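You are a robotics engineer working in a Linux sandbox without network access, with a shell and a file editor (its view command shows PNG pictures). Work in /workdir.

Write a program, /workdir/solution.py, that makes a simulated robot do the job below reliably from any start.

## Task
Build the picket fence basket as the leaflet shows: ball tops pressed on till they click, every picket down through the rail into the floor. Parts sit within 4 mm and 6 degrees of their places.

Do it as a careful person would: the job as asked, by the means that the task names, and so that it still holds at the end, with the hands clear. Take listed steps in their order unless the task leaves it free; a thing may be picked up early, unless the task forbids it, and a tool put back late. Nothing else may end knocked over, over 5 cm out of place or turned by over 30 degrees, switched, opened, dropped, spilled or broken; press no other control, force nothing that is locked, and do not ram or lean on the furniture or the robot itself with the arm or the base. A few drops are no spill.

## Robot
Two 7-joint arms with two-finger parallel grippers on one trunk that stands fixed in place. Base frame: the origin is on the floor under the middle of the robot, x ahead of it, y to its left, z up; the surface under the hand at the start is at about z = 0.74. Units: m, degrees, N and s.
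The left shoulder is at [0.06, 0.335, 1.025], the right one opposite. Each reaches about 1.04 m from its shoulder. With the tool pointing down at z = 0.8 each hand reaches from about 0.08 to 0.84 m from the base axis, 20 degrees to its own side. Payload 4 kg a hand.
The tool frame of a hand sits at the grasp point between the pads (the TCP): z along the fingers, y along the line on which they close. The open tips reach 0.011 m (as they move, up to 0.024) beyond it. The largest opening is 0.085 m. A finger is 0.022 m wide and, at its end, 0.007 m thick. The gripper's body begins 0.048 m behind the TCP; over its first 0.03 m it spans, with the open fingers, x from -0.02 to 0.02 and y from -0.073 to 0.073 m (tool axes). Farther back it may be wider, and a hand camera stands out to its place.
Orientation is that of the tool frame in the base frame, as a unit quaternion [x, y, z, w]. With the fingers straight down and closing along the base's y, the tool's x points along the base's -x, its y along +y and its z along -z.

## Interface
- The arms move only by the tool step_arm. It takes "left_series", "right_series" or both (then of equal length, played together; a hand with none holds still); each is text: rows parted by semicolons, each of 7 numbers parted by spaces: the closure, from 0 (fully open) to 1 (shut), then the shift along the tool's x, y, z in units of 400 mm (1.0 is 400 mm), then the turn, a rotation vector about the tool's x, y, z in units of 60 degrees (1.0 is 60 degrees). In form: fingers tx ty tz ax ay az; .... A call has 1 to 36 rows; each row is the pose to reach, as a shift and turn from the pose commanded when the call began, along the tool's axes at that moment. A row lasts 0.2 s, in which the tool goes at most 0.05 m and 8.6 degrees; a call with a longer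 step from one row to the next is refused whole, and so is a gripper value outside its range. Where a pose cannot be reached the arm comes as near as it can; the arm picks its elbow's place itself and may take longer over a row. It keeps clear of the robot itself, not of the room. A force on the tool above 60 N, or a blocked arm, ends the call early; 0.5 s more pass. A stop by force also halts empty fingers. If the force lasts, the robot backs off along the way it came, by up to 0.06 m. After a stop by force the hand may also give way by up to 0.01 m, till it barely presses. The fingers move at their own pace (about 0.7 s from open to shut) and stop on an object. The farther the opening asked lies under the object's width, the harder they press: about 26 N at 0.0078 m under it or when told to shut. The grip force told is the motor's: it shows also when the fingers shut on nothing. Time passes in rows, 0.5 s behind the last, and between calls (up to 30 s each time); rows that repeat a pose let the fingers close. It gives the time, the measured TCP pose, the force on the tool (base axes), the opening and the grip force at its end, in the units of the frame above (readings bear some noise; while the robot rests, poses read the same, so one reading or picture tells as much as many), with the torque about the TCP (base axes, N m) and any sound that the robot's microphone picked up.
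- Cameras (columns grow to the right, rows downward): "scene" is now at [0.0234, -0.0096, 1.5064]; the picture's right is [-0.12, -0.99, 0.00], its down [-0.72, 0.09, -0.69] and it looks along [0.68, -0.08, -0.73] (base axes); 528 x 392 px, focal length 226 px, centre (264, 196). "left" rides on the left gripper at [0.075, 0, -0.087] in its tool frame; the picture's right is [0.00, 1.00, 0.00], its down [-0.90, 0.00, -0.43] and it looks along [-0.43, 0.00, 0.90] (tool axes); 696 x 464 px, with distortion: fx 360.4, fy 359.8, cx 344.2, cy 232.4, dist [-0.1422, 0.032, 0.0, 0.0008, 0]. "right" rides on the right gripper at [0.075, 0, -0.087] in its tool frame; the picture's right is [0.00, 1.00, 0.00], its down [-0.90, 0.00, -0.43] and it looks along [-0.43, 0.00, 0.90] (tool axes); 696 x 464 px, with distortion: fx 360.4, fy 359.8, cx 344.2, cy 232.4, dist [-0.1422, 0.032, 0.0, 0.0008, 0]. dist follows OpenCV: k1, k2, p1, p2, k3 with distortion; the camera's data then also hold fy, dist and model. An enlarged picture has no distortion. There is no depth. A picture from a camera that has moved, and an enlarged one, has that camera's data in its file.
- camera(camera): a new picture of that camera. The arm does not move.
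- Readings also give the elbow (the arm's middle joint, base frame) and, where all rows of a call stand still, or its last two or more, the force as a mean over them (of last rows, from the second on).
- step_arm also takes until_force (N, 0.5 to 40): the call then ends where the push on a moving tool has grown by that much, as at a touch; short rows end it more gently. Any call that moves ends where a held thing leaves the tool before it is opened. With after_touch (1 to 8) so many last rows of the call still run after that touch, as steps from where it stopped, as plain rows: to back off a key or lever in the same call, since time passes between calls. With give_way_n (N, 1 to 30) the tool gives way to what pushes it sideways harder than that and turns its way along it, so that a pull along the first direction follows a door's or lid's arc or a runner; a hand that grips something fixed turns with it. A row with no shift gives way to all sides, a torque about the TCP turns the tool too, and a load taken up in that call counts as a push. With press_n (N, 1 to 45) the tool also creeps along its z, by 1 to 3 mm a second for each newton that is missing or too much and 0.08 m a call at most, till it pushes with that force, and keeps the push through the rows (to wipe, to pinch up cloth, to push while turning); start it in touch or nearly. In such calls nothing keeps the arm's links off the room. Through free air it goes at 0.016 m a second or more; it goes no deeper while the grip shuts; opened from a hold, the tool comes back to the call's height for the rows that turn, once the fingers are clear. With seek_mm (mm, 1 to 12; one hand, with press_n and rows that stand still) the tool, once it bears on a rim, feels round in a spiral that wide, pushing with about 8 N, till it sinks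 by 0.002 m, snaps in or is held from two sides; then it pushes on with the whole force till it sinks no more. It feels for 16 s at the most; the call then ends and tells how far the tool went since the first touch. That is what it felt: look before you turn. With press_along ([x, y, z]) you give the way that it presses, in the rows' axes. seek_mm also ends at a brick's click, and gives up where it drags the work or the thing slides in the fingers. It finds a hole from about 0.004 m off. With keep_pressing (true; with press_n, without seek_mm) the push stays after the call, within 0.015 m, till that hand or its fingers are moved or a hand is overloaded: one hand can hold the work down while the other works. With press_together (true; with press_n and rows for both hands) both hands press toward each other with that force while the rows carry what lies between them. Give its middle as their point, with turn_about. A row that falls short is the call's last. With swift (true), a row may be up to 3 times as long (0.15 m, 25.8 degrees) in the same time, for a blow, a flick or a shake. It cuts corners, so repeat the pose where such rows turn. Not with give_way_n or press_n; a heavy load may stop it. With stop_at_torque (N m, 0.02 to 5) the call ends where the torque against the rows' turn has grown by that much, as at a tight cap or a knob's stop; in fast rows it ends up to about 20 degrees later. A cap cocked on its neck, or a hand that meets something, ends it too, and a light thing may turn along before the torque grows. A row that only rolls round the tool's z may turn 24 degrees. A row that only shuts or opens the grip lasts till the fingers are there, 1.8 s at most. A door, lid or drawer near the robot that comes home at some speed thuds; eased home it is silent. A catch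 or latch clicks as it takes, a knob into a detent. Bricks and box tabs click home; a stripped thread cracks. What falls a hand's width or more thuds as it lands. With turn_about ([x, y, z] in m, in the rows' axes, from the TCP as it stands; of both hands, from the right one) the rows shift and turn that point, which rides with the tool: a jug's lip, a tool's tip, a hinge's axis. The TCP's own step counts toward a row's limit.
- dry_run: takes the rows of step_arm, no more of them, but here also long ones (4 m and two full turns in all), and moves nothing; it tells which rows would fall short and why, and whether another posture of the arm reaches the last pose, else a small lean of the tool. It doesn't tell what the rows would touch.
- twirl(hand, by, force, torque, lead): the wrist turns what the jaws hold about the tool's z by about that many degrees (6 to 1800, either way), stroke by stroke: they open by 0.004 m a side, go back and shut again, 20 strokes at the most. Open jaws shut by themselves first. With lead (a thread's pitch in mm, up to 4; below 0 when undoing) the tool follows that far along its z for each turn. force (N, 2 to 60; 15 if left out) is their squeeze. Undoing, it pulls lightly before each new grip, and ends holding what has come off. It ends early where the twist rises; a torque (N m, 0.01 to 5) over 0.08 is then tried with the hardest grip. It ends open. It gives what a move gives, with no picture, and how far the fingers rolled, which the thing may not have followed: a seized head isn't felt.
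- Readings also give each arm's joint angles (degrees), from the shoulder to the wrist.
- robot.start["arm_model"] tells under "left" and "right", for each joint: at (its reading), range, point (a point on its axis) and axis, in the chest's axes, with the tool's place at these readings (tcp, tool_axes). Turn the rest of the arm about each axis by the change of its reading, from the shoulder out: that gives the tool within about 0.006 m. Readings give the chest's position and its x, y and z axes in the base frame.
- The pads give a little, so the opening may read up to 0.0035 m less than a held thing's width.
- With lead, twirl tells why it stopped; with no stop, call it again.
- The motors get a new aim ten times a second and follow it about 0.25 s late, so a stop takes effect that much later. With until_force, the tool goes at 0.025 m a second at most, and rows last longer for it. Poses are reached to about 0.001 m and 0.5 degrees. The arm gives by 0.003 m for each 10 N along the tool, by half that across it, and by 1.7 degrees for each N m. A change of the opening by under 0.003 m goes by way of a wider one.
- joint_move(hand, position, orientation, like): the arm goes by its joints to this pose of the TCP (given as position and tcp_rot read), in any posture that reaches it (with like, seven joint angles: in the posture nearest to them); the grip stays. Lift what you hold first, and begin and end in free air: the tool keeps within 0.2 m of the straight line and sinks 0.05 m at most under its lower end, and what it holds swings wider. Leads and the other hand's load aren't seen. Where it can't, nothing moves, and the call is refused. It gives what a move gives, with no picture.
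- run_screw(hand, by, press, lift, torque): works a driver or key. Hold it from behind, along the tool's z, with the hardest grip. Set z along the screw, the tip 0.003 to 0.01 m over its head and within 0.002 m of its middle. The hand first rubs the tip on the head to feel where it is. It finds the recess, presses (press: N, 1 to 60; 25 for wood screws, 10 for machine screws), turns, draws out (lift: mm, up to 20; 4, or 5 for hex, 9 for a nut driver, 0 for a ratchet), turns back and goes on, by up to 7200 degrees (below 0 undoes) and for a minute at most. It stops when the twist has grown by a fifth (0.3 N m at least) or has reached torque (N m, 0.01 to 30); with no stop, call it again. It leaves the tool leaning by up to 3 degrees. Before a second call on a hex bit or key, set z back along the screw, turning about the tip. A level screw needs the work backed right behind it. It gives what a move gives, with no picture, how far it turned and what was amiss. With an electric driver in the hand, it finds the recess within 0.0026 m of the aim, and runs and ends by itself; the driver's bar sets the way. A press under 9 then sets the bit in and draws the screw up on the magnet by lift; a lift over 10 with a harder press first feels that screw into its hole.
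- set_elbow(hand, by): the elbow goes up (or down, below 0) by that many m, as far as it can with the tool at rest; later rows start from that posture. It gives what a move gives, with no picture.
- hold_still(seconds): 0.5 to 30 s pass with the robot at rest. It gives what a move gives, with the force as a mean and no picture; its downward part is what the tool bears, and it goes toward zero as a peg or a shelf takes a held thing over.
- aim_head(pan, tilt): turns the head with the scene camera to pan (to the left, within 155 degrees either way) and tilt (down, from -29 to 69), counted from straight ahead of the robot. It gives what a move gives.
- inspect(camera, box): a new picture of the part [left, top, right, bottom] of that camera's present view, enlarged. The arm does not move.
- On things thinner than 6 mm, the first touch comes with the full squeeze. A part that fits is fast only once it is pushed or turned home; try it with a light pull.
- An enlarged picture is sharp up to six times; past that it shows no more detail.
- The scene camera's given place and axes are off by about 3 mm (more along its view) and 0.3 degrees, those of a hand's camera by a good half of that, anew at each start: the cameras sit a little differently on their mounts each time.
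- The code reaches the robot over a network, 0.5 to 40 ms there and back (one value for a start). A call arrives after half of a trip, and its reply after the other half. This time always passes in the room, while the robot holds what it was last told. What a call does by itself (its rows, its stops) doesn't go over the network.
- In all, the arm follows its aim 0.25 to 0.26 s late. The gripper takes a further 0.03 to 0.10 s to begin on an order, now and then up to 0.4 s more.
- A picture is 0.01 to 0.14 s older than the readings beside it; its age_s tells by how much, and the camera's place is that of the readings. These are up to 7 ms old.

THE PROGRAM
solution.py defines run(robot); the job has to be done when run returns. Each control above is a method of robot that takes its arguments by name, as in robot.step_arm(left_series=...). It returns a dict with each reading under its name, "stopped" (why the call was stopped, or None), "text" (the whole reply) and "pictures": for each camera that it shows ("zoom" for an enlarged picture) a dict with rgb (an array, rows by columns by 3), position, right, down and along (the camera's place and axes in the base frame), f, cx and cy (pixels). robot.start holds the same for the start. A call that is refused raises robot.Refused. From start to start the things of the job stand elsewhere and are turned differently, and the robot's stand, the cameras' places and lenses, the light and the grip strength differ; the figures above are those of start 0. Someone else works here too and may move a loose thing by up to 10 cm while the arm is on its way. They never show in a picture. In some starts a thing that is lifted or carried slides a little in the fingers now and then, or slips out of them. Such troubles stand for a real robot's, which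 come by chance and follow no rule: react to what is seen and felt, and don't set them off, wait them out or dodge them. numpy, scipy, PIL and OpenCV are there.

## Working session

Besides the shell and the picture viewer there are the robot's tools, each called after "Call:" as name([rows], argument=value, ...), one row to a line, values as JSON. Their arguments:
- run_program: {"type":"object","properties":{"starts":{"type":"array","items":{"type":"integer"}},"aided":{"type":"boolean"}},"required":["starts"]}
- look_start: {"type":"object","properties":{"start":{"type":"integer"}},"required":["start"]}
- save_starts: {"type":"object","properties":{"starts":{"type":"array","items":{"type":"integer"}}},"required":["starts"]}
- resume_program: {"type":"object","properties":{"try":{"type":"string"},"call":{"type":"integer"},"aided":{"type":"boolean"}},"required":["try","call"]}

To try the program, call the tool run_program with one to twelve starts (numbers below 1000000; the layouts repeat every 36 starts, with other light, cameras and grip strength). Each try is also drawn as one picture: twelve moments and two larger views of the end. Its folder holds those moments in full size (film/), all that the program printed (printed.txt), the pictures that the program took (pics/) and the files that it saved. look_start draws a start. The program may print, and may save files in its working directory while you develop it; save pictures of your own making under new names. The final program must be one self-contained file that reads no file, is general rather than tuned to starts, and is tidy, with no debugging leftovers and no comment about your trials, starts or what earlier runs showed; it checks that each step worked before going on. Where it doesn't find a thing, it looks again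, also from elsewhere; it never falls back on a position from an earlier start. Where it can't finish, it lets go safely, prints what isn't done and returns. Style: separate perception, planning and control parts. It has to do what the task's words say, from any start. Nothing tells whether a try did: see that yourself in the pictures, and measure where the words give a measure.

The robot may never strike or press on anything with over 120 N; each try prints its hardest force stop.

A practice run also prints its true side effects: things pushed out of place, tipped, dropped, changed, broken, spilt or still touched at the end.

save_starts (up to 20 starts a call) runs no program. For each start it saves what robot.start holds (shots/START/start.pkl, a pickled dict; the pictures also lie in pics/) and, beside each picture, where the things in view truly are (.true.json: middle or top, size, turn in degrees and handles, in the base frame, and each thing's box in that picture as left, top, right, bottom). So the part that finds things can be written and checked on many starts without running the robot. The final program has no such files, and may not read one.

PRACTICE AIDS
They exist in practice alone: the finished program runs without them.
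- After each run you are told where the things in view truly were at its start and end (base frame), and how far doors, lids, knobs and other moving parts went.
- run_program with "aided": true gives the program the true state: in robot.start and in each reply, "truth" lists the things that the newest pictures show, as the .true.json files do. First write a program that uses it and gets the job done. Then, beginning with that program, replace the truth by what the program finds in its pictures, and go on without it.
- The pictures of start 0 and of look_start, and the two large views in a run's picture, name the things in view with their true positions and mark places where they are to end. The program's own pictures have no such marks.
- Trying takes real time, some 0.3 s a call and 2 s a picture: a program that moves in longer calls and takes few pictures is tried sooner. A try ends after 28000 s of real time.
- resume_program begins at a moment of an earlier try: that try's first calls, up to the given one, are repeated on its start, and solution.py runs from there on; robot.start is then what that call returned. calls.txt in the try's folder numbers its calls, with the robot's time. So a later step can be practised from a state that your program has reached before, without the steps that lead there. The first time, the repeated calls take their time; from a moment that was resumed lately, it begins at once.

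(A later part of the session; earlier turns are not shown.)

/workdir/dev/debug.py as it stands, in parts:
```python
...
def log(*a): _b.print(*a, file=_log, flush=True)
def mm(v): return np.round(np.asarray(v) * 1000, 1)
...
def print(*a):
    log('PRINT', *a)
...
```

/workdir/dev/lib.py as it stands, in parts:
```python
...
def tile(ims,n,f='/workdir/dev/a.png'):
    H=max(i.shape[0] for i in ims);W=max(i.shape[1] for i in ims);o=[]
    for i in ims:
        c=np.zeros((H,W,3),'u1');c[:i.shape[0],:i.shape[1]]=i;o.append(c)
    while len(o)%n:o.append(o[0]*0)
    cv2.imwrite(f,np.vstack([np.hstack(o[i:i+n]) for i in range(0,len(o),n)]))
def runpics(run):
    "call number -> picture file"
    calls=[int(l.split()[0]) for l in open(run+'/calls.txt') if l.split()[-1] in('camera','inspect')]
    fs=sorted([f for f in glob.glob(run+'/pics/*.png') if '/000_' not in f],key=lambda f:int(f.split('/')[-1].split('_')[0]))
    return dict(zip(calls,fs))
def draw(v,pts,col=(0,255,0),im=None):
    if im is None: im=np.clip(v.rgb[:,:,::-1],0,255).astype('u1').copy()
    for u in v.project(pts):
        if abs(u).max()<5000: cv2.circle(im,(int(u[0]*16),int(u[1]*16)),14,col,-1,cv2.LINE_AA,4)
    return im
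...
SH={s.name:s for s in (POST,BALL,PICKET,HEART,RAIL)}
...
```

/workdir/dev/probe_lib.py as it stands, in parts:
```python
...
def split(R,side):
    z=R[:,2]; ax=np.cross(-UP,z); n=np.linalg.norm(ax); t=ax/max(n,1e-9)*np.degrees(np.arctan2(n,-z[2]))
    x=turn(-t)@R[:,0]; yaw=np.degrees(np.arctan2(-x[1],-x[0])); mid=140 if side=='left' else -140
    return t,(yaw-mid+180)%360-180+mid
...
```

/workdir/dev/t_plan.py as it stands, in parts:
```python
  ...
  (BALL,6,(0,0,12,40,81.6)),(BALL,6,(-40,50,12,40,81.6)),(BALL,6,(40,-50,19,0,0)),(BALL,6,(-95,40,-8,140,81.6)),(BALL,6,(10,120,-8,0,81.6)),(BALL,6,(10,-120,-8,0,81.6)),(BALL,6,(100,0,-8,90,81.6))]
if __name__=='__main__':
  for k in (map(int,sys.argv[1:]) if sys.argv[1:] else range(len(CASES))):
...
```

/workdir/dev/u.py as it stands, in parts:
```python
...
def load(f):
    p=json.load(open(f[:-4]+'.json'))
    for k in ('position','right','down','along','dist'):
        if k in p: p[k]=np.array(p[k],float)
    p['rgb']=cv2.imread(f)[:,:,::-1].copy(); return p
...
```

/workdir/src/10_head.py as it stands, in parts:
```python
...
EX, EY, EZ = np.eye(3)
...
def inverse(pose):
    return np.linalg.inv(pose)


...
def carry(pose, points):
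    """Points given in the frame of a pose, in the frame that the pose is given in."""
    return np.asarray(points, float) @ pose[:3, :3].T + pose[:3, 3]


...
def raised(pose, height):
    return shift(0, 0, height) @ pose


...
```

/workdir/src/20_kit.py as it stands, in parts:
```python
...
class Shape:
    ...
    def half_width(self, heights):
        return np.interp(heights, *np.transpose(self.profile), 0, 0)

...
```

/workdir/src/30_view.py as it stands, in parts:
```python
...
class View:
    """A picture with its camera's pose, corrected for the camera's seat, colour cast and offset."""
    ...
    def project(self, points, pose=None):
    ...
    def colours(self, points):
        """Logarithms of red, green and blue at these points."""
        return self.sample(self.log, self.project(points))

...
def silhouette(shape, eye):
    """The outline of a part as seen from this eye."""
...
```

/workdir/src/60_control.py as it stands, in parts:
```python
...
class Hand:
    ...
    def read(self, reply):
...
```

```bash
cd /workdir && cat dev/lib.py dev/x_hold.py dev/debug.py dev/collect.py dev/dropper.py dev/build.sh dev/pics.py dev/story.sh dev/sum.sh; ls runs/019_start1 | head -50
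```

```text
import glob,sys
sys.path.insert(0,'/workdir/dev')
for _f in sorted(glob.glob('/workdir/src/*.py')): exec(compile(open(_f).read(),_f,'exec'))
from u import load,shots,ortho
import pickle,json,time
np.set_printoptions(suppress=True,linewidth=200,precision=3)
def true_kit(s):
    T=[t for f in glob.glob(f'/workdir/shots/{s%36}/pics/*.true.json') for t in json.load(open(f))['things'] if t['name']=='fence rail'][0]
    return shift(T['centre'][0]-.02,T['centre'][1]-.25,.772)
def tile(ims,n,f='/workdir/dev/a.png'):
    H=max(i.shape[0] for i in ims);W=max(i.shape[1] for i in ims);o=[]
    for i in ims:
        c=np.zeros((H,W,3),'u1');c[:i.shape[0],:i.shape[1]]=i;o.append(c)
    while len(o)%n:o.append(o[0]*0)
    cv2.imwrite(f,np.vstack([np.hstack(o[i:i+n]) for i in range(0,len(o),n)]))
def runpics(run):
    "call number -> picture file"
    calls=[int(l.split()[0]) for l in open(run+'/calls.txt') if l.split()[-1] in('camera','inspect')]
    fs=sorted([f for f in glob.glob(run+'/pics/*.png') if '/000_' not in f],key=lambda f:int(f.split('/')[-1].split('_')[0]))
    return dict(zip(calls,fs))
def draw(v,pts,col=(0,255,0),im=None):
    if im is None: im=np.clip(v.rgb[:,:,::-1],0,255).astype('u1').copy()
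    for u in v.project(pts):
        if abs(u).max()<5000: cv2.circle(im,(int(u[0]*16),int(u[1]*16)),14,col,-1,cv2.LINE_AA,4)
    return im
def mm(v): return np.round(np.asarray(v)*1000,1)
SH={s.name:s for s in (POST,BALL,PICKET,HEART,RAIL)}
def truth_near(d,shape,c):
    return min(d['truth'],key=lambda t: np.linalg.norm(t['centre']-c)+(0 if shape.name.split()[-1] in t['name'] else 1))

def log(*a): pass

def describe(plan):
    if not np.isfinite(plan.cost): return 'NO WAY'
    if plan.stroke: return '%s %.1f PUSH %s %s with %s lean %.0f' % (plan.part, plan.cost, plan.stroke.side, mm(plan.stroke.push), plan.picket, 180 - tilt_of(plan.stroke.start))
    T = plan.transfer
    return '%s %.1f %s%s -> %s step %d tilt %.0f; %.1f+%.1f lean %.0f %.0f g %s way %s' % (plan.part, plan.cost, T.pick.side, ' HANDOVER' * (T.offer is not None), mm(origin(plan.place.pose)[:2]), plan.place.step, tilt_of(plan.place.pose), T.pick.cost, T.put.cost, 180 - tilt_of(T.pick.tool), 180 - tilt_of(T.put.tool), mm(carry(T.pick.grasp.tool, FINGERTIP * EZ)), mm(T.pick.way_out) if T.pick.way_out.any() else 0)
def _run(robot):
    job = Job(robot); job.scout.survey(); b = job.bench; rng = np.random.default_rng()
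    for part in [p for p in b.parts if p.shape in (POST, PICKET, HEART)][1:]:
        place = [p for p in b.places if p.shape is part.shape and p.colour == part.colour]; place = place[rng.integers(len(place))]
        relief = b.relief(part); picks = job.planner.picks(part, relief, part.pose, FITTING)
        opts = sorted([s for v in picks.values() for s in v if s.side == ('left' if part.shape is POST else 'right')], key=lambda s: s.cost + rng.random() * 2.5)
        st = opts[0]; hand = job.mover.hands[st.side]; hand.opening = st.grasp.opening
        job.mover.travel(hand, raised(st.tool, 0.04))
        for s in (0, rng.choice([0.006, 0.012, 0.018, 0.023])):
            tool = raised(st.tool, s); hand.feel(tool); hand.set_opening(0); h = 0.03 if s > 0.008 else 0.018
            hand.rise(h)
            hand.camera.picture(); n = SPY.n
            dump('hold', dict(n=n, slide=s, shape=part.shape.name, paint=part.paint, hold=inverse(st.grasp.tool), pose=hand.pose, width=hand.width, cam=(hand.camera.seat, hand.camera.gain, hand.camera.offset), state=state(part)))
            hand.feel(tool, 0.003, 3); hand.set_opening(st.grasp.opening)
        hand.rise(0.04)


# ---- development wrapper ----
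import builtins as _b, time as _t, pickle as _p, traceback as _tb
np.set_printoptions(suppress=True, linewidth=220, precision=4)
_log = open('log.txt', 'w')
def log(*a): _b.print(*a, file=_log, flush=True)
def mm(v): return np.round(np.asarray(v) * 1000, 1)
_STD = ('time_s', 'left_', 'right_', 'chest', 'head', 'left joints', 'right joints')
class _Spy:
    def __init__(s, robot): s._r = robot; s.n = 0; s.truth = robot.start.get('truth'); s.last = robot.start; s.t0 = _t.time()
    def __getattr__(s, name):
        f = getattr(s._r, name)
        if name in ('start', 'Refused'): return f
        def call(**kw):
            if s.n == CAP: s.n += 1; raise RuntimeError('too many calls')
            try: r = f(**kw)
            except s._r.Refused as e:
                s.n += 1; log('  #%d REFUSED' % s.n, name, e); raise
            s.n += 1
            if 'truth' in r: s.truth = r['truth']
            side = kw.get('hand') or ('left' if 'left_series' in kw else 'right' if 'right_series' in kw else None)
            if side and side + '_position' in r:
                s.last = r
                rows = kw.get(side + '_series', '').count(';') + 1
                log('  #%d %.0fs/%.0fs %s %s%d' % (s.n, r['time_s'], _t.time() - s.t0, side[0], name[:1], rows), mm(r[side + '_position']), 'F', r[side + '_ft_force'], 'T', r[side + '_ft_torque'], 'w%.1f' % (r[side + '_grip_width'] * 1000),
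                    'q', np.round(r[side + '_joint angles']).astype(int), {k: v for k, v in kw.items() if k in ('until_force', 'press_n', 'seek_mm')} or '',
                    ' | '.join(l.replace('the force on the tool changed by as much as was asked; the commanded pose now lies on the row\'s line, as far along as the tool got','TOUCH')[:150] for l in r['text'].split('\n') if not l.startswith(_STD)))
                for h in _HOOKS: h(side, r)
            elif name in ('camera', 'inspect'): log('  #%d' % s.n, name, kw)
            else: log('  #%d' % s.n, name, kw)
            return r
        return call
_HOOKS = []; CAP = 850
def dump(name, *things):
    _p.dump(things, open('%03d_%s.pkl' % (SPY.n, name), 'wb'))
_run = run
def run(robot):
    global SPY
    SPY = _Spy(robot)
    try: _run(SPY)
    except Exception:
        log(_tb.format_exc()); _b.print(_tb.format_exc()[-100:])
        SPY.camera(camera='scene'); SPY.camera(camera='left'); SPY.camera(camera='right')
def print(*a):
    log('PRINT', *a)
_init = Job.__init__
def _job_init(self, robot):
    global JOB
    JOB = self; _init(self, robot)
Job.__init__ = _job_init
def _track(side, r):
    hand = JOB.mover.hands[side]
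    if hand.part and r.get('truth'):
        pose = shift(r[side + '_position']); pose[:3, :3] = Rotation.from_quat(r[side + '_tcp_rot']).as_matrix()
        s = hand.part.shape; c = carry(pose @ hand.hold, (s.foot + s.top) / 2 * EZ)
        t = min(r['truth'], key=lambda t: np.linalg.norm(t['centre'] - c) + (0 if s.name.split()[-1] in t['name'] else 1))
        d = pose[:3, :3].T @ (t['centre'] - c)
        if np.linalg.norm(d) < 0.06 or s is not BALL:
            log('        TRUE', t['name'], mm(d), 'base', mm(t['centre'] - c), 'tilt', t['tilt'], 'yaw', t['yaw'], 'model', round(tilt_of(pose @ hand.hold), 1), round(yaw_of(pose @ hand.hold), 1))
        if 0.005 < np.linalg.norm(d) < 0.03: log('SLIDE', s.name, mm(d), mm(t['centre'] - c), t['tilt'])
_HOOKS.append(_track)

def describe(plan):
    if not np.isfinite(plan.cost): return 'NO WAY'
    if plan.stroke: return '%s %.1f PUSH %s %s with %s lean %.0f' % (plan.part, plan.cost, plan.stroke.side, mm(plan.stroke.push), plan.picket, 180 - tilt_of(plan.stroke.start))
    T = plan.transfer
    return '%s %.1f %s%s -> %s step %d tilt %.0f; %.1f+%.1f lean %.0f %.0f g %s way %s' % (plan.part, plan.cost, T.pick.side, ' HANDOVER' * (T.offer is not None), mm(origin(plan.place.pose)[:2]), plan.place.step, tilt_of(plan.place.pose), T.pick.cost, T.put.cost, 180 - tilt_of(T.pick.tool), 180 - tilt_of(T.put.tool), mm(carry(T.pick.grasp.tool, FINGERTIP * EZ)), mm(T.pick.way_out) if T.pick.way_out.any() else 0)
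def state(part):
    b = JOB.bench
    return dict(kit=b.kit, floor=b.floor, leaflet=b.leaflet, shape=part.shape.name, colour=part.colour, part=part.pose, truth=SPY.truth,
                hands={s: (h.pose, h.width, h.joints) for s, h in JOB.mover.hands.items()},
                parts=[(p.shape.name, p.pose, p.colour, None if p.place is None else p.place.step) for p in b.standing(part)],
                cams={c.name: (c.seat, c.gain, c.offset) for c in [JOB.scout.head] + [h.camera for h in JOB.mover.hands.values()]})
SHOTS = []
_develop, _screened, _round, _examine, _rearrange = Camera.develop, Scout.screened, Scout.views_round, Scout.examine_part, Planner.retrieve
def _develop2(self, picture):
    v = _develop(self, picture); v.name = self.name; return v
def _screened2(self, view, *without):
    if without: SHOTS.append((SPY.n, view.name, state(without[0])))
    return _screened(self, view, *without)
def true_of(part):
    others = [p.middle for p in JOB.bench.standing(part)]
    cands = [t for s in SHOTS[-4:] for t in s[2]['truth'] or () if part.shape.name.split()[-1] in t['name']]
    return max(cands, key=lambda t: min(np.linalg.norm(t['centre'] - o) for o in others), default=None)
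def _round2(self, part, target, close_on=None):
    SHOTS.clear(); views = _round(self, part, target, close_on); t = true_of(part)
    dump('wide' if close_on is None else 'close', list(SHOTS), t)
    if t: log('FELL', part, mm(carry(inverse(self.bench.kit), t['centre'])), t['tilt'], t['yaw'], t['foot_top_z'])
    return views
def _rearrange2(self, part, places):
    dump('plan', state(part)); return _rearrange(self, part, places)
Camera.develop, Scout.screened, Scout.views_round, Planner.retrieve = _develop2, _screened2, _round2, _rearrange2
# ---- deliberate drops, to get pictures of fallen parts ----
_rng = np.random.default_rng()
DROP = dict(row=None, odds={})
_travel, _step = Mover.travel, Hand.follow
def _travel2(self, hand, pose, alone=True):
    DROP['arm'] = bool(hand.part) and alone and _rng.random() < DROP['odds'].get(hand.part.shape, 0) and not getattr(hand.part, 'dropped', 0)
    try: _travel(self, hand, pose, alone)
    finally: DROP['arm'] = False
Mover.travel = _travel2
_get = _Spy.__getattr__
def _get2(s, name):
    f = _get(s, name)
    if name != 'step_arm': return f
    def call(**kw):
        key = [k for k in kw if k.endswith('series')][0]; rows = kw[key].split('; ')
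        if not DROP.get('arm') or len(rows) < 6: return f(**kw)
        DROP['arm'] = False; hand = JOB.mover.hands[key.split('_')[0]]; hand.part.dropped = 1
        k = min(int(_rng.uniform(-0.05, 1.05) * len(rows)), len(rows) - 2); k = max(k, 0); c = '%.5f' % (1 - (hand.width + 0.004) / FULL_OPENING)
        log('DROPPING', hand.part, k, len(rows))
        kw[key] = '; '.join(rows[:k] + [c + r[r.index(' '):] for r in rows[k:k + 2]])
        r0 = f(**kw)
        h = 0.11 if r0[key.split('_')[0] + '_position'][2] < 0.99 else 0.0
        up = ' '.join('%.4f' % x for x in Rotation.from_quat(r0[key.split('_')[0] + '_tcp_rot']).as_matrix()[2] * h); r = f(**{key: f'{c} {up} 0 0 0; {c} {up} 0 0 0; 1 {up} 0 0 0; 1 {up} 0 0 0; 1 {up} 0 0 0'}); r['stopped'] = 'dropped'
        return r
    return call
_Spy.__getattr__ = _get2
def state(part):
    b = JOB.bench
    return dict(kit=b.kit, floor=b.floor, leaflet=b.leaflet, shape=part.shape.name, colour=part.colour, part=part.pose, truth=SPY.truth,
                hands={s: (h.pose, h.width, h.joints) for s, h in JOB.mover.hands.items()},
                parts=[(p.shape.name, p.pose, p.colour, p.fitted) for p in b.standing(part)],
                cams={c.name: (c.seat, c.gain, c.offset) for c in [JOB.scout.head] + [h.camera for h in JOB.mover.hands.values()]})
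_run0 = _run
def _run(robot):
    DROP['odds'] = {POST: 0.15, RAIL: 0.3, PICKET: 0.2, HEART: 0.4, BALL: 0.2}
    _run0(robot)
#!/bin/bash
# usage: build.sh [extra files...]
cd /workdir; cat src/*.py "$@" > solution.py; python -c "import ast;ast.parse(open('solution.py').read())" && wc -l solution.py
import sys; a=sys.argv[1:]
exec(open('/workdir/dev/lib.py').read())
ims=[]
for s in a[1:]:
    run,ns=s.split(':'); R=runpics('/workdir/runs/'+run)
    for n in ns.split(','):
        lo,hi=(map(int,n.split('-')) if '-' in n else (int(n),int(n)))
        for k in [k for k in R if lo<=k<=hi]:
            im=cv2.resize(cv2.imread(R[k]),(1600//int(a[0]),1066//int(a[0])),interpolation=cv2.INTER_AREA); cv2.putText(im,run[9:]+':%d'%k,(4,16),0,.55,(0,255,0),2); ims.append(im)
tile(ims,int(a[0]))
#!/bin/bash
# story.sh RUN START [width]: drops and recoveries only
f=/workdir/runs/$1_start$2/log.txt; echo "## $2"
awk '/^  #/{n=$1} /PLAN|DROPPING|FELL|SEARCH|EXAMINE|PRINT|pusher|REFUSED|Error|^spot|PRESS|GAUGE|leant/{ if(/FELL/&&s[$0]++)next; print n, $0}' $f | sed 's/np.float64//; s/array//g; s/PRINT Setback: /!! /; s/ picket//; s/  */ /g; s/ g \[[^]]*\]//; s/ way 0//' | awk '/DROPPING|!!|PRINT/{f=2} /HANDOVER|PUSH|step 0/{f=f>1?f:1} f>0{if(!(/slipped/&&d))print; d=/DROPPING/; if(/PLAN/&&!/step 0|PUSH/)f--}' | cut -c1-${3:-115}
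#!/bin/bash
# short summary of runs: sum.sh 012
for d in /workdir/runs/$1_start*; do echo "## $(basename $d)"; grep -h "${2:-PUT\|Error\|Setback\|REPOST\|leant\|REFUSED\|PRINT\|pushed\|stroke\|out of reach\|left the}" $d/log.txt | cut -c1-${3:-150}; done
028_hold.pkl
034_hold.pkl
042_hold.pkl
048_hold.pkl
057_hold.pkl
063_hold.pkl
072_hold.pkl
078_hold.pkl
086_hold.pkl
092_hold.pkl
100_hold.pkl
106_hold.pkl
114_hold.pkl
120_hold.pkl
128_hold.pkl
134_hold.pkl
143_hold.pkl
149_hold.pkl
157_hold.pkl
163_hold.pkl
171_hold.pkl
177_hold.pkl
186_hold.pkl
192_hold.pkl
202_hold.pkl
208_hold.pkl
calls.txt
film
film.png
log.txt
pics
printed.txt
solution.py
```

```bash
cd /workdir && cat > dev/t_h0.py <<'E'
exec(open('/workdir/dev/lib.py').read())
def holds(pat='019_start*'):
    for run in sorted(glob.glob('/workdir/runs/'+pat)):
        R=runpics(run)
        for f in sorted(glob.glob(run+'/*_hold.pkl')):
            d=pickle.load(open(f,'rb'))[0]; d['file']=R[d['n']]; d['name']=run.split('start')[-1]+':%d'%d['n']
            yield d
def view_of(d): return View(load(d['file']),*d['cam'])
if __name__=='__main__':
    H=list(holds()); ims=[]
    for d in H[int(sys.argv[1]):int(sys.argv[2])]:
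        v=view_of(d); s=SH[d['shape']]; pose=raised(d['pose']@d['hold'],-d['slide'])
        im=draw(v,carry(pose,silhouette(s,carry(inverse(pose),v.eye))[:,0]))
        cv2.putText(im,'%s %s %d'%(d['name'],d['paint'],d['slide']*1000),(200,25),0,.7,(0,255,0),2)
        ims.append(im[:,184:504])
    tile(ims,6)
E
cat dev/u.py | head -20; python dev/t_h0.py 4 22
```

```text
import json,cv2,numpy as np
def load(f):
    p=json.load(open(f[:-4]+'.json'))
    for k in ('position','right','down','along','dist'):
        if k in p: p[k]=np.array(p[k],float)
    p['rgb']=cv2.imread(f)[:,:,::-1].copy(); return p
def project(pic,P):
    d=np.asarray(P,float)-pic['position']; z=d@pic['along']; x=d@pic['right']/z; y=d@pic['down']/z
    if 'dist' in pic:
        k1,k2,p1,p2,k3=pic['dist']; r2=x*x+y*y; k=1+k1*r2+k2*r2*r2+k3*r2**3
        x,y=x*k+2*p1*x*y+p2*(r2+2*x*x),y*k+p1*(r2+2*y*y)+2*p2*x*y
    return np.stack([pic['cx']+pic['f']*x,pic['cy']+pic.get('fy',pic['f'])*y],-1)
def ortho(pic,o,a,b,ra,rb,res,grid=10,gain=1):
    A=np.arange(ra[0],ra[1],res);B=np.arange(rb[0],rb[1],res)
    P=np.array(o)+(A[None,:,None]*np.array(a)+B[:,None,None]*np.array(b))/1000
    uv=project(pic,P).astype('f4')-0.5
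    im=cv2.remap(pic['rgb'][:,:,::-1].copy(),uv[...,0],uv[...,1],cv2.INTER_CUBIC)
    im=np.clip(im*float(gain),0,255).astype('u1')
    ov=im.copy()
    for g in range(int(np.ceil(ra[0]/grid))*grid,int(ra[1]),grid):
```

View /workdir/dev/a.png

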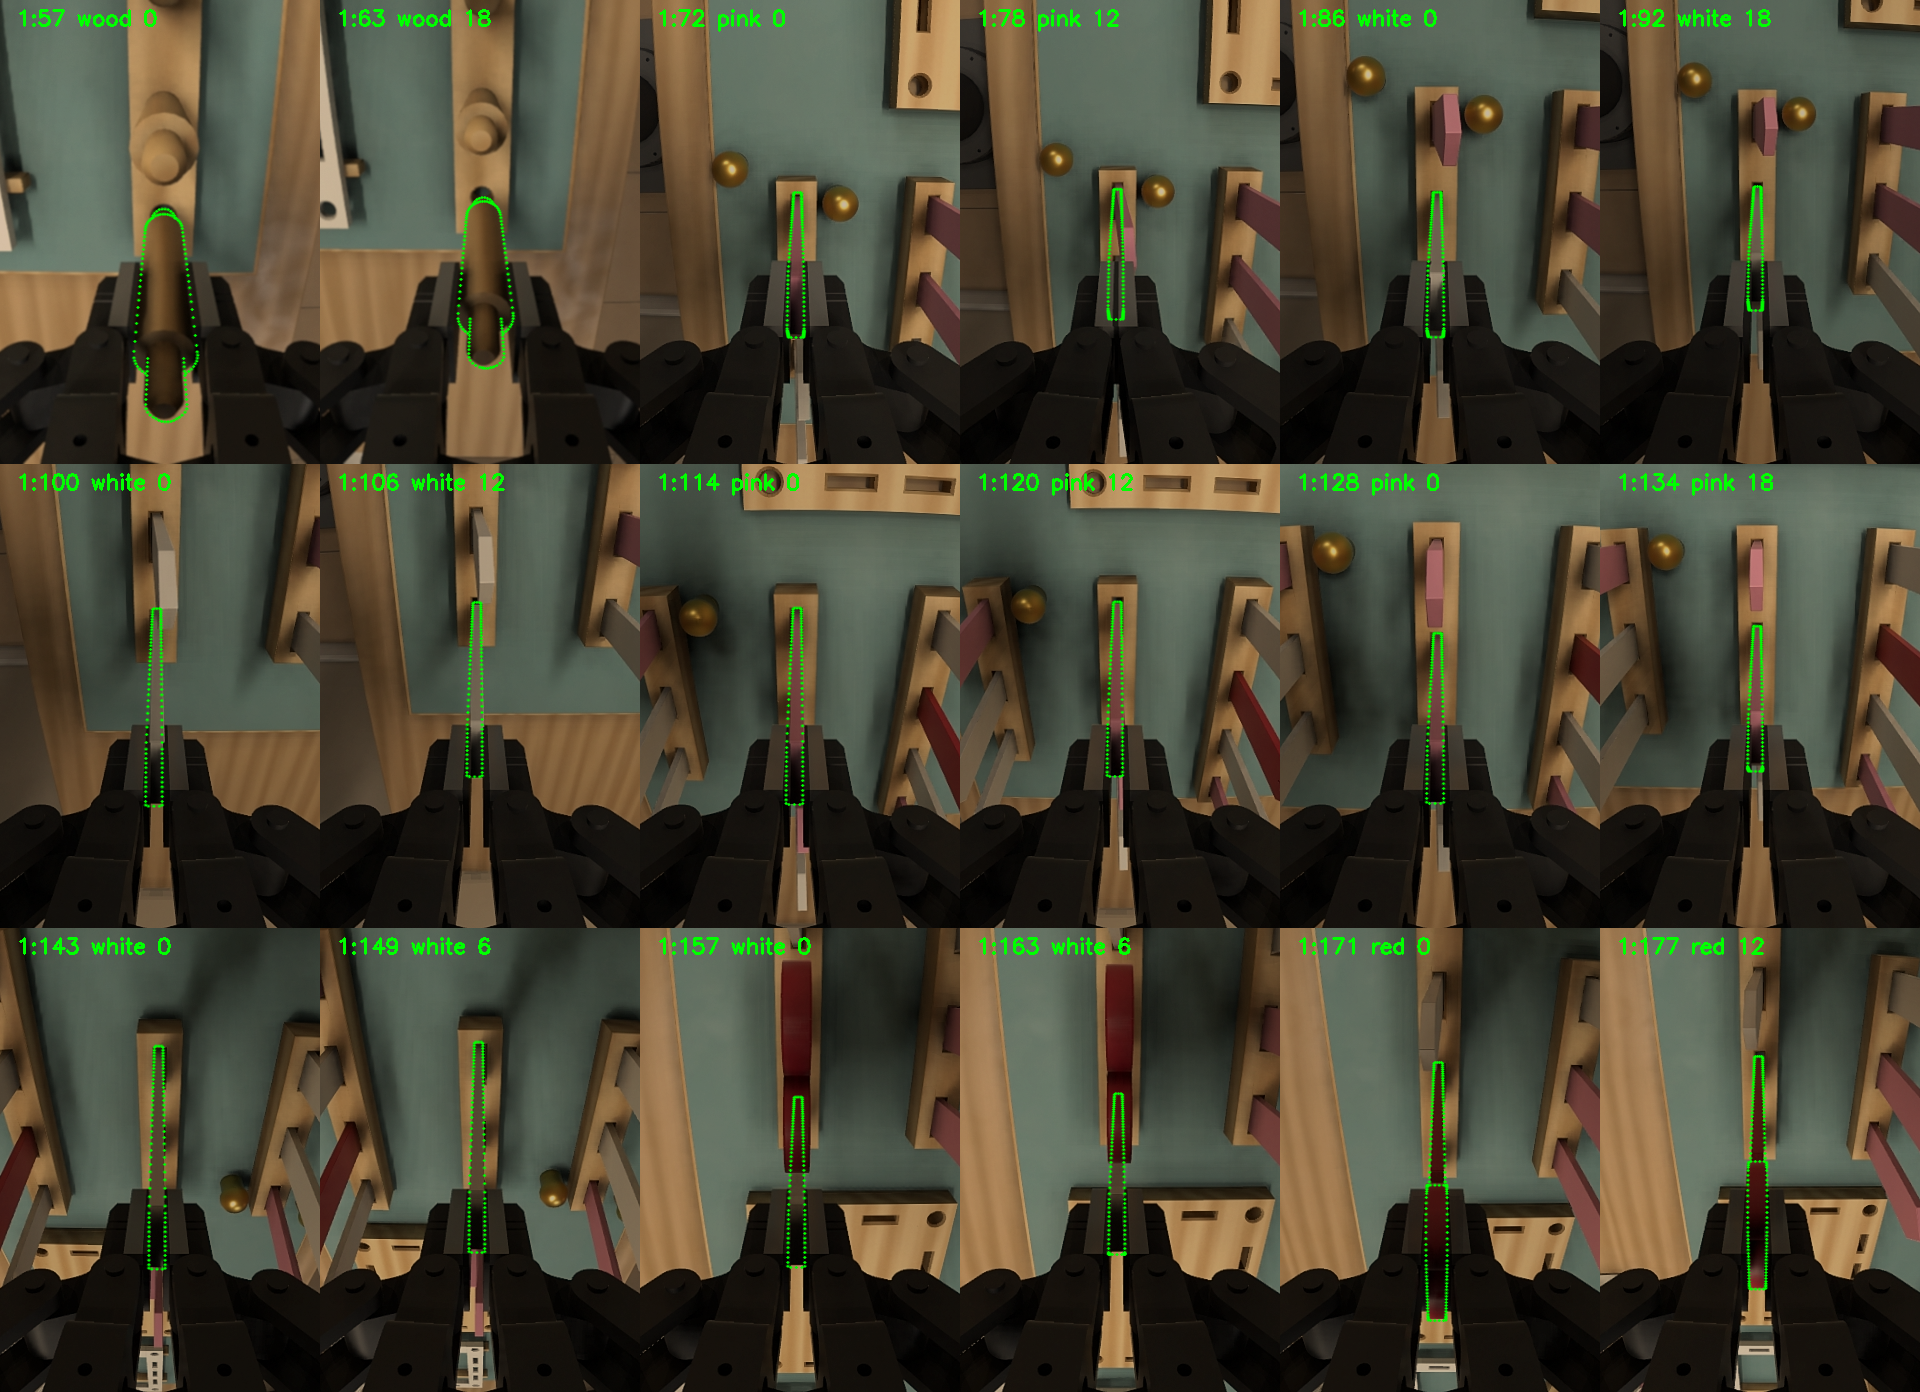

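```bash
cd /workdir && cat > dev/t_h1.py <<'E'
exec(open('/workdir/dev/t_h0.py').read().split("if __name__")[0])
ims=[]
for d in holds():
    if d['shape']=='post': continue
    v=view_of(d); s=SH[d['shape']]; pose=d['pose']@d['hold']
    tip=v.project(carry(pose,silhouette(s,carry(inverse(pose),v.eye))[:,0]))[:,1].max()
    p2=raised(pose,-d['slide']); px=v.project(carry(p2,silhouette(s,carry(inverse(p2),v.eye))[:,0])); t2=px[:,1].max(); c=int(px[:,0].mean())
    im=np.clip((v.log[:,:,::-1]-2.1)*75,0,255).astype('u1')[230:420,c-14:c+14].copy()
    im=cv2.resize(im,None,fx=2,fy=2)
    cv2.line(im,(0,int(2*(t2-230))),(8,int(2*(t2-230))),(0,255,0),2); cv2.line(im,(48,int(2*(tip-230))),(56,int(2*(tip-230))),(0,0,255),2)
    cv2.putText(im,d['name'],(0,12),0,.45,(0,255,0),1); cv2.putText(im,'%.1f'%(d['width']*1000),(0,372),0,.45,(0,255,0),1)
    ims.append(im)
tile(ims,28)
E
python dev/t_h1.py; cat src/55_grasp.py | sed -n 1,140p
```

```text
NARROWNESS = dict(zip(Relief.MARGINS, (24, 12, 4, 1.2, 0.3, 0)))
SLIDE_ALLOWANCE = 0.010

# A rough grasp lets the part turn as the fingers shut; only a fitting one leaves room to put it in its place.
ROUGH, FIRM, FITTING = range(3)


@dataclass(frozen=True, eq=False)
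class Grasp:
    """A tool pose in a part's frame, with the part's width there and the opening in which to come."""
    tool: np.ndarray
    width: float
    opening: float
    cost: float = 0.0
    grade: int = FITTING

    def has_caught(self, width):
        return abs(width - self.width) < (0.008 if self.grade == ROUGH else 0.003)


def pinch(point, yaw, pitch, depth):
    """A tool pose that has this point between the pads, this deep behind the fingertips."""
    return shift(point) @ tool_axes(yaw, pitch) @ shift(0, 0, depth - FINGERTIP)


def pinch_reaching(point, yaw, pitch, depth, way):
    """A pinch on the line through a point along a way, whose fingertips reach just as far as that point."""
    tool = pinch(point, yaw, pitch, depth)
    corners = carry(tool, [(x, 0, FINGERTIP) for x in (-0.011, 0.011)])
    return shift(-way * np.max((corners - point) @ way)) @ tool


def ball_grasps():
    for pitch in (*np.arange(-60, 61, 7.5), -112, -97, -82, 82, 97, 112):
        for depth, aside, cost in ((0.012, 0, 0), (0.009, 0, 0.5), (0.005, 0, 2.5), (0.005, 0.006, 4)):
            yield Grasp(pinch(0 * EZ, 0, pitch, depth) @ shift(aside * np.sign(pitch), 0, 0), 0.024, 0.036, cost,
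                        FITTING if abs(pitch) <= 45 and not aside else FIRM)
    lying = turn(BALL_LYING_TILT * EY)
    open_pinches = itertools.product((*range(30, 180, 30), *range(210, 360, 30)), ((-20, 0), (0, 0), (20, 0)))
    beside_a_wall = itertools.product(range(0, 360, 15), ((-25, 0.0065), (25, -0.0065)))
    for yaw, (pitch, aside) in (*open_pinches, *beside_a_wall):
        tool = pinch_reaching(carry(lying, BALL.middle) - 0.009 * EZ, yaw, pitch, 0.009, -EZ)
        tool = shift(aside * axis(tool_axes(yaw), 0)) @ tool
        yield Grasp(inverse(lying) @ tool, 0.028, 0.042, 5 + 3 * bool(aside), ROUGH)


def rail_grasps():
    for (x, y, yaw, cost), flip, pitch in itertools.product(((-0.064, 0, 90, 0), (0, 0.088, 0, 6)), (0, 180),
                                                            (-30, -15, 0, 15, 30)):
        for z, extra in ((-0.007, 0), (0.001, 4)):
            yield Grasp(pinch_reaching((x, y, z), yaw + flip, pitch, 0.011, -EZ), 0.024, 0.040,
                        cost + extra + abs(pitch) / 15)


def stick_grasps(shape):
    """Pinches from the top end, and crosswise ones for a stick that has fallen."""
    width = shape.thickness or 0.018
    heights = {POST: (0.060, 0.080), PICKET: (0.1105, 0.118, 0.124), HEART: (0.130, 0.142)}[shape]
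    for (rank, height), pitch in itertools.product(enumerate(heights), np.arange(-45, 46, 7.5)):
        yield Grasp(pinch_reaching(height * EZ, 90, pitch, 0.012, -EZ), width, width + 0.017, 4 * rank)
    if shape is POST:
        places, bites = (0.027, 0.042, 0.058, 0.084), [(90, width, 0.0075, 0.016, 1), (90, width, 0.003, 0.006, 4)]
    else:
        places, bites = (0.014, 0.035, 0.058, 0.082, 0.112), [
            (90, width, 0.0075, 0.016, 2), (0, 0.024, 0.007, 0.014, 1),
            (0, 0.024, 0.0021, 0.014, 2), (0, 0.024, 0.0021, 0.005, 4)]
    for (yaw, across, past, slack, cost), z, angle, sign in itertools.product(bites, places, range(45, 136, 15), (-1, 1)):
        way = axis(tool_axes(yaw, 90 * sign), 2)
        tool = pinch_reaching(z * EZ + past * way, yaw, angle * sign, 0, way)
        yield Grasp(raised(tool, -0.009 * np.cos(np.radians(angle))), across, across + slack, cost,
                    FITTING if shape is POST and angle <= 60 and z > 0.05 else FIRM)


@cache
def grasps_for(shape):
    return list(ball_grasps() if shape is BALL else rail_grasps() if shape is RAIL else stick_grasps(shape))


def like_poses(shape, pose):
    """The poses in which a part looks as in this one."""
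    return np.array([pose @ turn(angle * EZ) for angle in range(0, 360, 180 if shape.thickness else 15)])


def loaded_hand(opening, shape, hold):
    """Points on the hand and on the part that it holds at this pose in the tool frame."""
    part = shape_points(shape, 0.005)
    return np.concatenate([hand_points(opening), carry(hold, part), carry(hold, part - SLIDE_ALLOWANCE * EZ)])


@dataclass
class Stance:
    """A way for one hand to hold a part at a pose.

    The shifts way_in and way_out lead from there to under the open sky, for the hand alone and with the part.
    """
    side: str
    pose: np.ndarray
    grasp: Grasp
    way_in: np.ndarray
    way_out: np.ndarray
    cost: float
    roll: float

    @property
    def tool(self):
        return self.pose @ self.grasp.tool


def ways_out(relief, shape, pose):
    """Shifts that bring a part out from under other things, shortest first."""
    slimming = (0, 0.8, 0.88) if shape.thickness else (0.55, 0.55, 0.8)
    core = shape.middle + (shape_points(shape, 0.002) - shape.middle) * slimming
    start, ways = raised(pose, 0.003), []
    if shape is RAIL or (shape is not BALL and tilt_of(pose) < 12) or relief.clearance(start, core):
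        ways.append(0 * EZ)
    for way in [axis(turn(heading * EZ), 0) for heading in range(0, 360, 45)] + [axis(pose, 2), -axis(pose, 2)]:
        for step in range(1, 25):
            moved = shift(0.005 * step * way) @ start
            if not relief.room(raised(moved, 0.002), core):
                break
            if step in (3, 6, 12, 24) and relief.clearance(moved, core) >= 0.007:
                ways.append(origin(moved) - origin(pose))
    return sorted(ways, key=np.linalg.norm) or [0 * EZ]


def ways_for_hand(relief, tool, points, ways):
    """How a hand can come, the first of these ways by which it can go, and their cost; None if it can't."""
    from_above = relief.clearance(tool, points)
    if any(way.any() for way in ways) and max(from_above, relief.room(tool, points)) < 0.002:
        ways = [way for way in ways if not way.any()]
    for way in ways:
        if from_above >= 0.002 or abs(way @ axis(tool, 1)) < 0.002:
            margin = relief.clearance(shift(way) @ tool, points) if way.any() else from_above
            for step in spread(0 * EZ, way, 0.01)[:-1]:
                margin = margin and min(margin, relief.room(shift(step) @ tool, points))
            if margin >= (0.002 if way.any() else 0.001):
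                return way * (from_above < 0.002), way, NARROWNESS[margin] + 3 * way.any() + np.linalg.norm(way) / 0.05
    return None
```

View /workdir/dev/a.png

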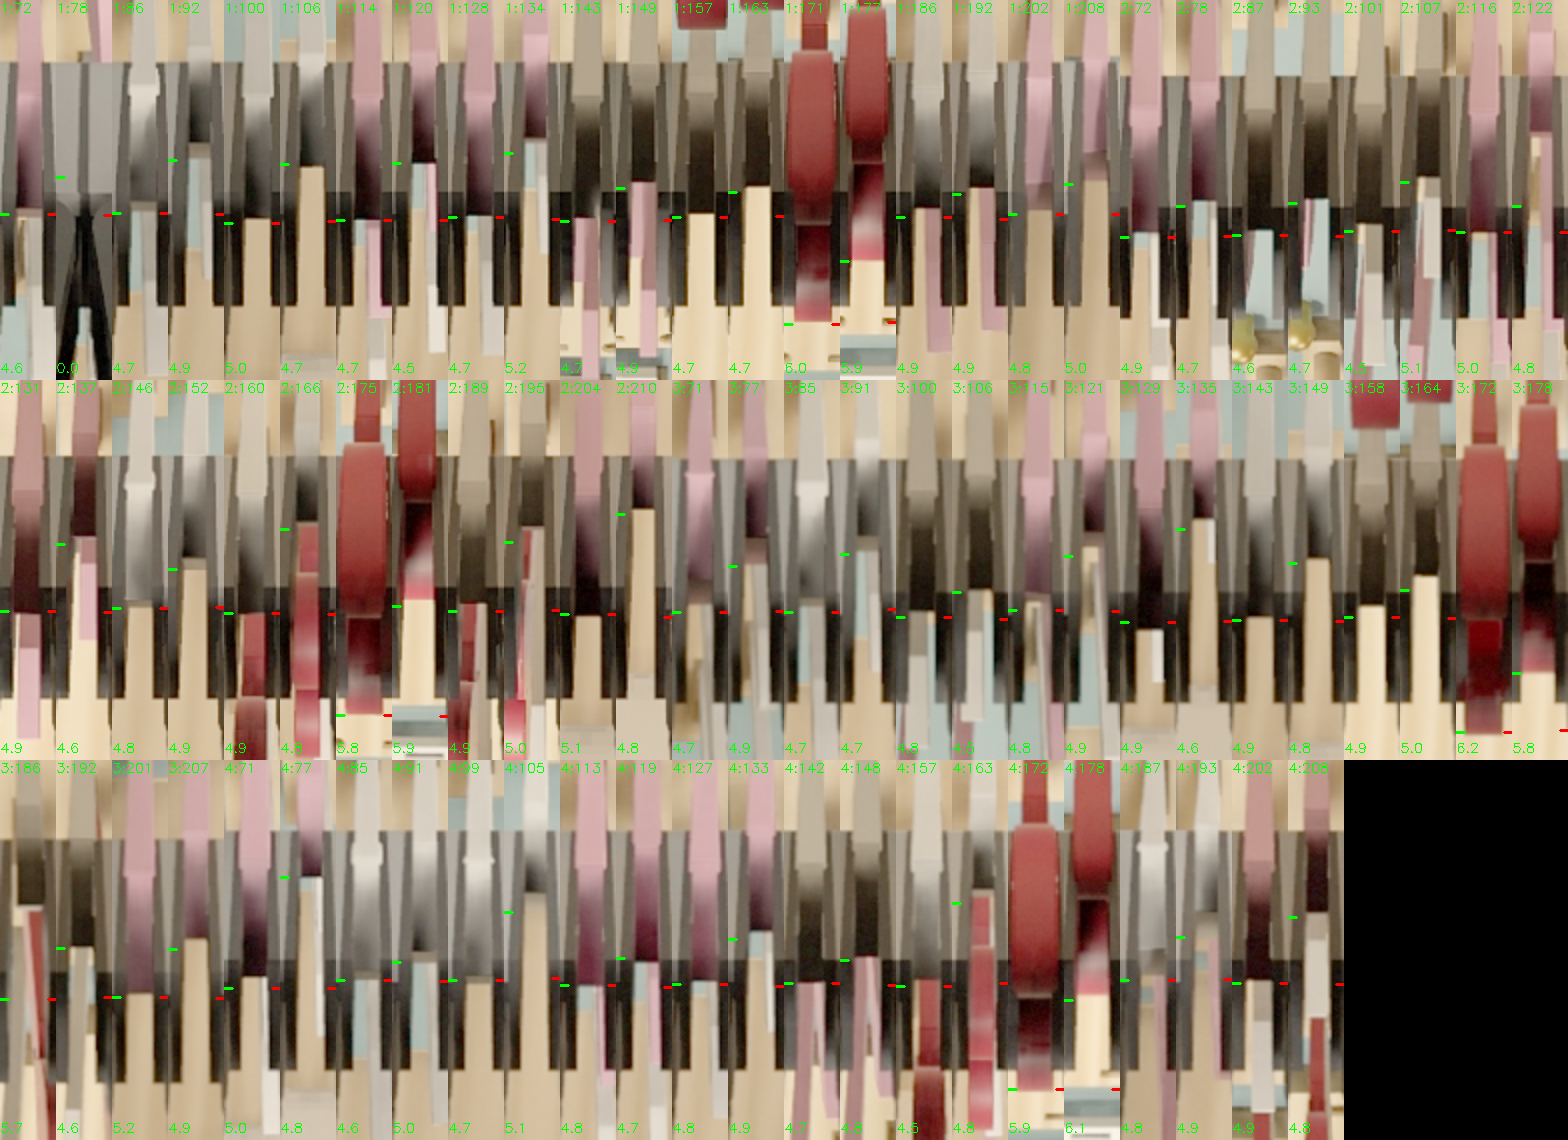

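```bash
cd /workdir && cat > dev/t_h2.py <<'E'
exec(open('/workdir/dev/t_h0.py').read().split("if __name__")[0])
def slide_of(view, shape, pose):
    slides = np.arange(-0.004, 0.029, 0.0005)
    corners = carry(pose, [(0, sign * shape.half_width(shape.top), shape.top) for sign in (-1, 1)])
    top = min(corners, key=lambda c: np.linalg.norm(c - view.eye))
    shade = view.colours(top - slides[:, None] * EZ)[:, 0]
    shade = ndimage.gaussian_filter1d(shade, 1)
    dark = np.argmin(shade)
    rise = -np.gradient(shade)
    return slides[dark], slides[np.argmax(rise * 3 - shade)], slides[np.argmax(rise * 6 - shade)], slides[np.argmax(rise)]
E=[]
for d in holds():
    if d['shape']=='post' or d['width']<.002: continue
    v=view_of(d); s=SH[d['shape']]; r=slide_of(v,s,d['pose']@d['hold']); e=mm(np.array(r)-d['slide']); E.append(e)
    if abs(e).max()>5.5: print(d['name'],d['paint'],mm(d['slide']),e)
print(np.median(E,0),np.percentile(np.abs(E),90,axis=0),len(E))
E
python dev/t_h2.py; for d in runs/018_start*; do awk '/^PECK/{n++; s=s" "$NF} /^PUT|Setback/{if(n>1)print FILENAME, $2,$3, n":"s; n=0; s=""}' $d/log.txt | cut -c15-150; done
```

```text
1:143 white 0 [8.  0.5 0.5 0. ]
1:177 red 12.0 [ -0.5  -2.   -2.  -13. ]
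1:208 pink 12.0 [ -4.   -7.   -8.  -12.5]
2:93 white 6.0 [6.  0.5 0.5 0.5]
2:122 pink 6.0 [20.5 19.  19.  18.5]
2:181 red 23.0 [ -4.   -4.5  -6.5 -14. ]
3:178 red 12.0 [-12.  -12.5 -15.  -15. ]
3:186 white 0 [23.5 22.5 22.5 22.5]
4:142 white 0 [ 6.  -0.5 -0.5 -1. ]
4:178 red 18.0 [ -4.   -4.5  -4.5 -11. ]
4:193 white 18.0 [-3.5 -4.5 -4.5 -9.5]
4:202 pink 0 [6.5 0.  0.  0. ]
[ 1.   0.  -0.5 -0.5] [4.7 4.  4.  5.1] 79
39/log.txt white picket 2: 15.8 -0.2
41/log.txt pink picket 2: 105.6 -0.4
42/log.txt Setback: the 26: 129.0 129.0 128.9 129.1 128.9 105.2 105.5 105.2 105.7 105.2 105.4 105.4 105.6 105.6 105.2 105.7 105.4 105.4 
42/log.txt pink picket 27: 24.0 24.3 24.0 23.5 23.6 22.6 22.6 22.4 22.4 22.3 22.2 21.9 21.7 21.3 21.5 21.0 20.9 20.9 20.6 20.3 20.0 19.7
42/log.txt Setback: the 26: 15.8 16.0 16.0 16.0 15.9 15.8 16.0 15.8 15.9 15.8 15.7 15.7 15.8 15.7 15.9 15.8 15.8 15.9 16.0 15.9 15.8 15.
42/log.txt Setback: the 26: 15.5 15.6 15.3 15.6 15.6 15.6 15.5 15.4 15.7 15.4 15.4 15.4 15.5 15.5 15.7 15.4 15.4 15.5 15.5 15.6 15.5 15.
42/log.txt Setback: the 26: 15.6 15.8 15.8 15.9 15.7 15.6 15.9 15.9 15.8 15.9 16.0 15.9 15.8 15.8 15.9 15.7 15.6 15.8 15.8 15.8 15.9 15.
42/log.txt red heart 2: 30.4 6.2
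42/log.txt Setback: the 26: 38.1 16.4 16.4 16.2 16.1 16.1 16.2 16.1 16.2 16.2 15.9 15.9 16.0 16.0 16.0 16.0 15.9 15.8 16.0 16.0 15.9 15.
42/log.txt red heart 2: 35.4 11.5
42/log.txt Setback: the 26: 73.7 68.7 67.7 66.7 65.0 63.9 62.5 61.6 59.9 58.3 45.0 40.8 42.7 41.7 42.6 42.7 41.8 42.4 40.3 43.3 40.1 42.
42/log.txt Setback: the 52: 24.2 24.4 24.0 23.9 24.2 22.9 22.9 23.2 23.0 23.0 23.2 23.0 23.0 23.1 22.9 22.9 22.7 22.8 23.0 23.0 22.8 22.
42/log.txt Setback: the 52: 22.8 22.9 23.0 22.9 22.9 22.8 22.7 23.1 23.1 22.9 22.8 22.9 22.9 23.0 22.8 23.0 22.9 22.9 22.8 22.8 22.8 22.
42/log.txt Setback: the 26: 40.5 40.6 40.8 40.5 40.0 23.2 23.0 23.2 23.0 23.0 23.2 22.9 22.8 22.9 22.8 23.0 22.8 22.6 22.8 22.6 22.6 22.
43/log.txt white picket 3: 11.8 12.7 -0.2
47/log.txt pink picket 3: 20.4 21.0 -0.2
```

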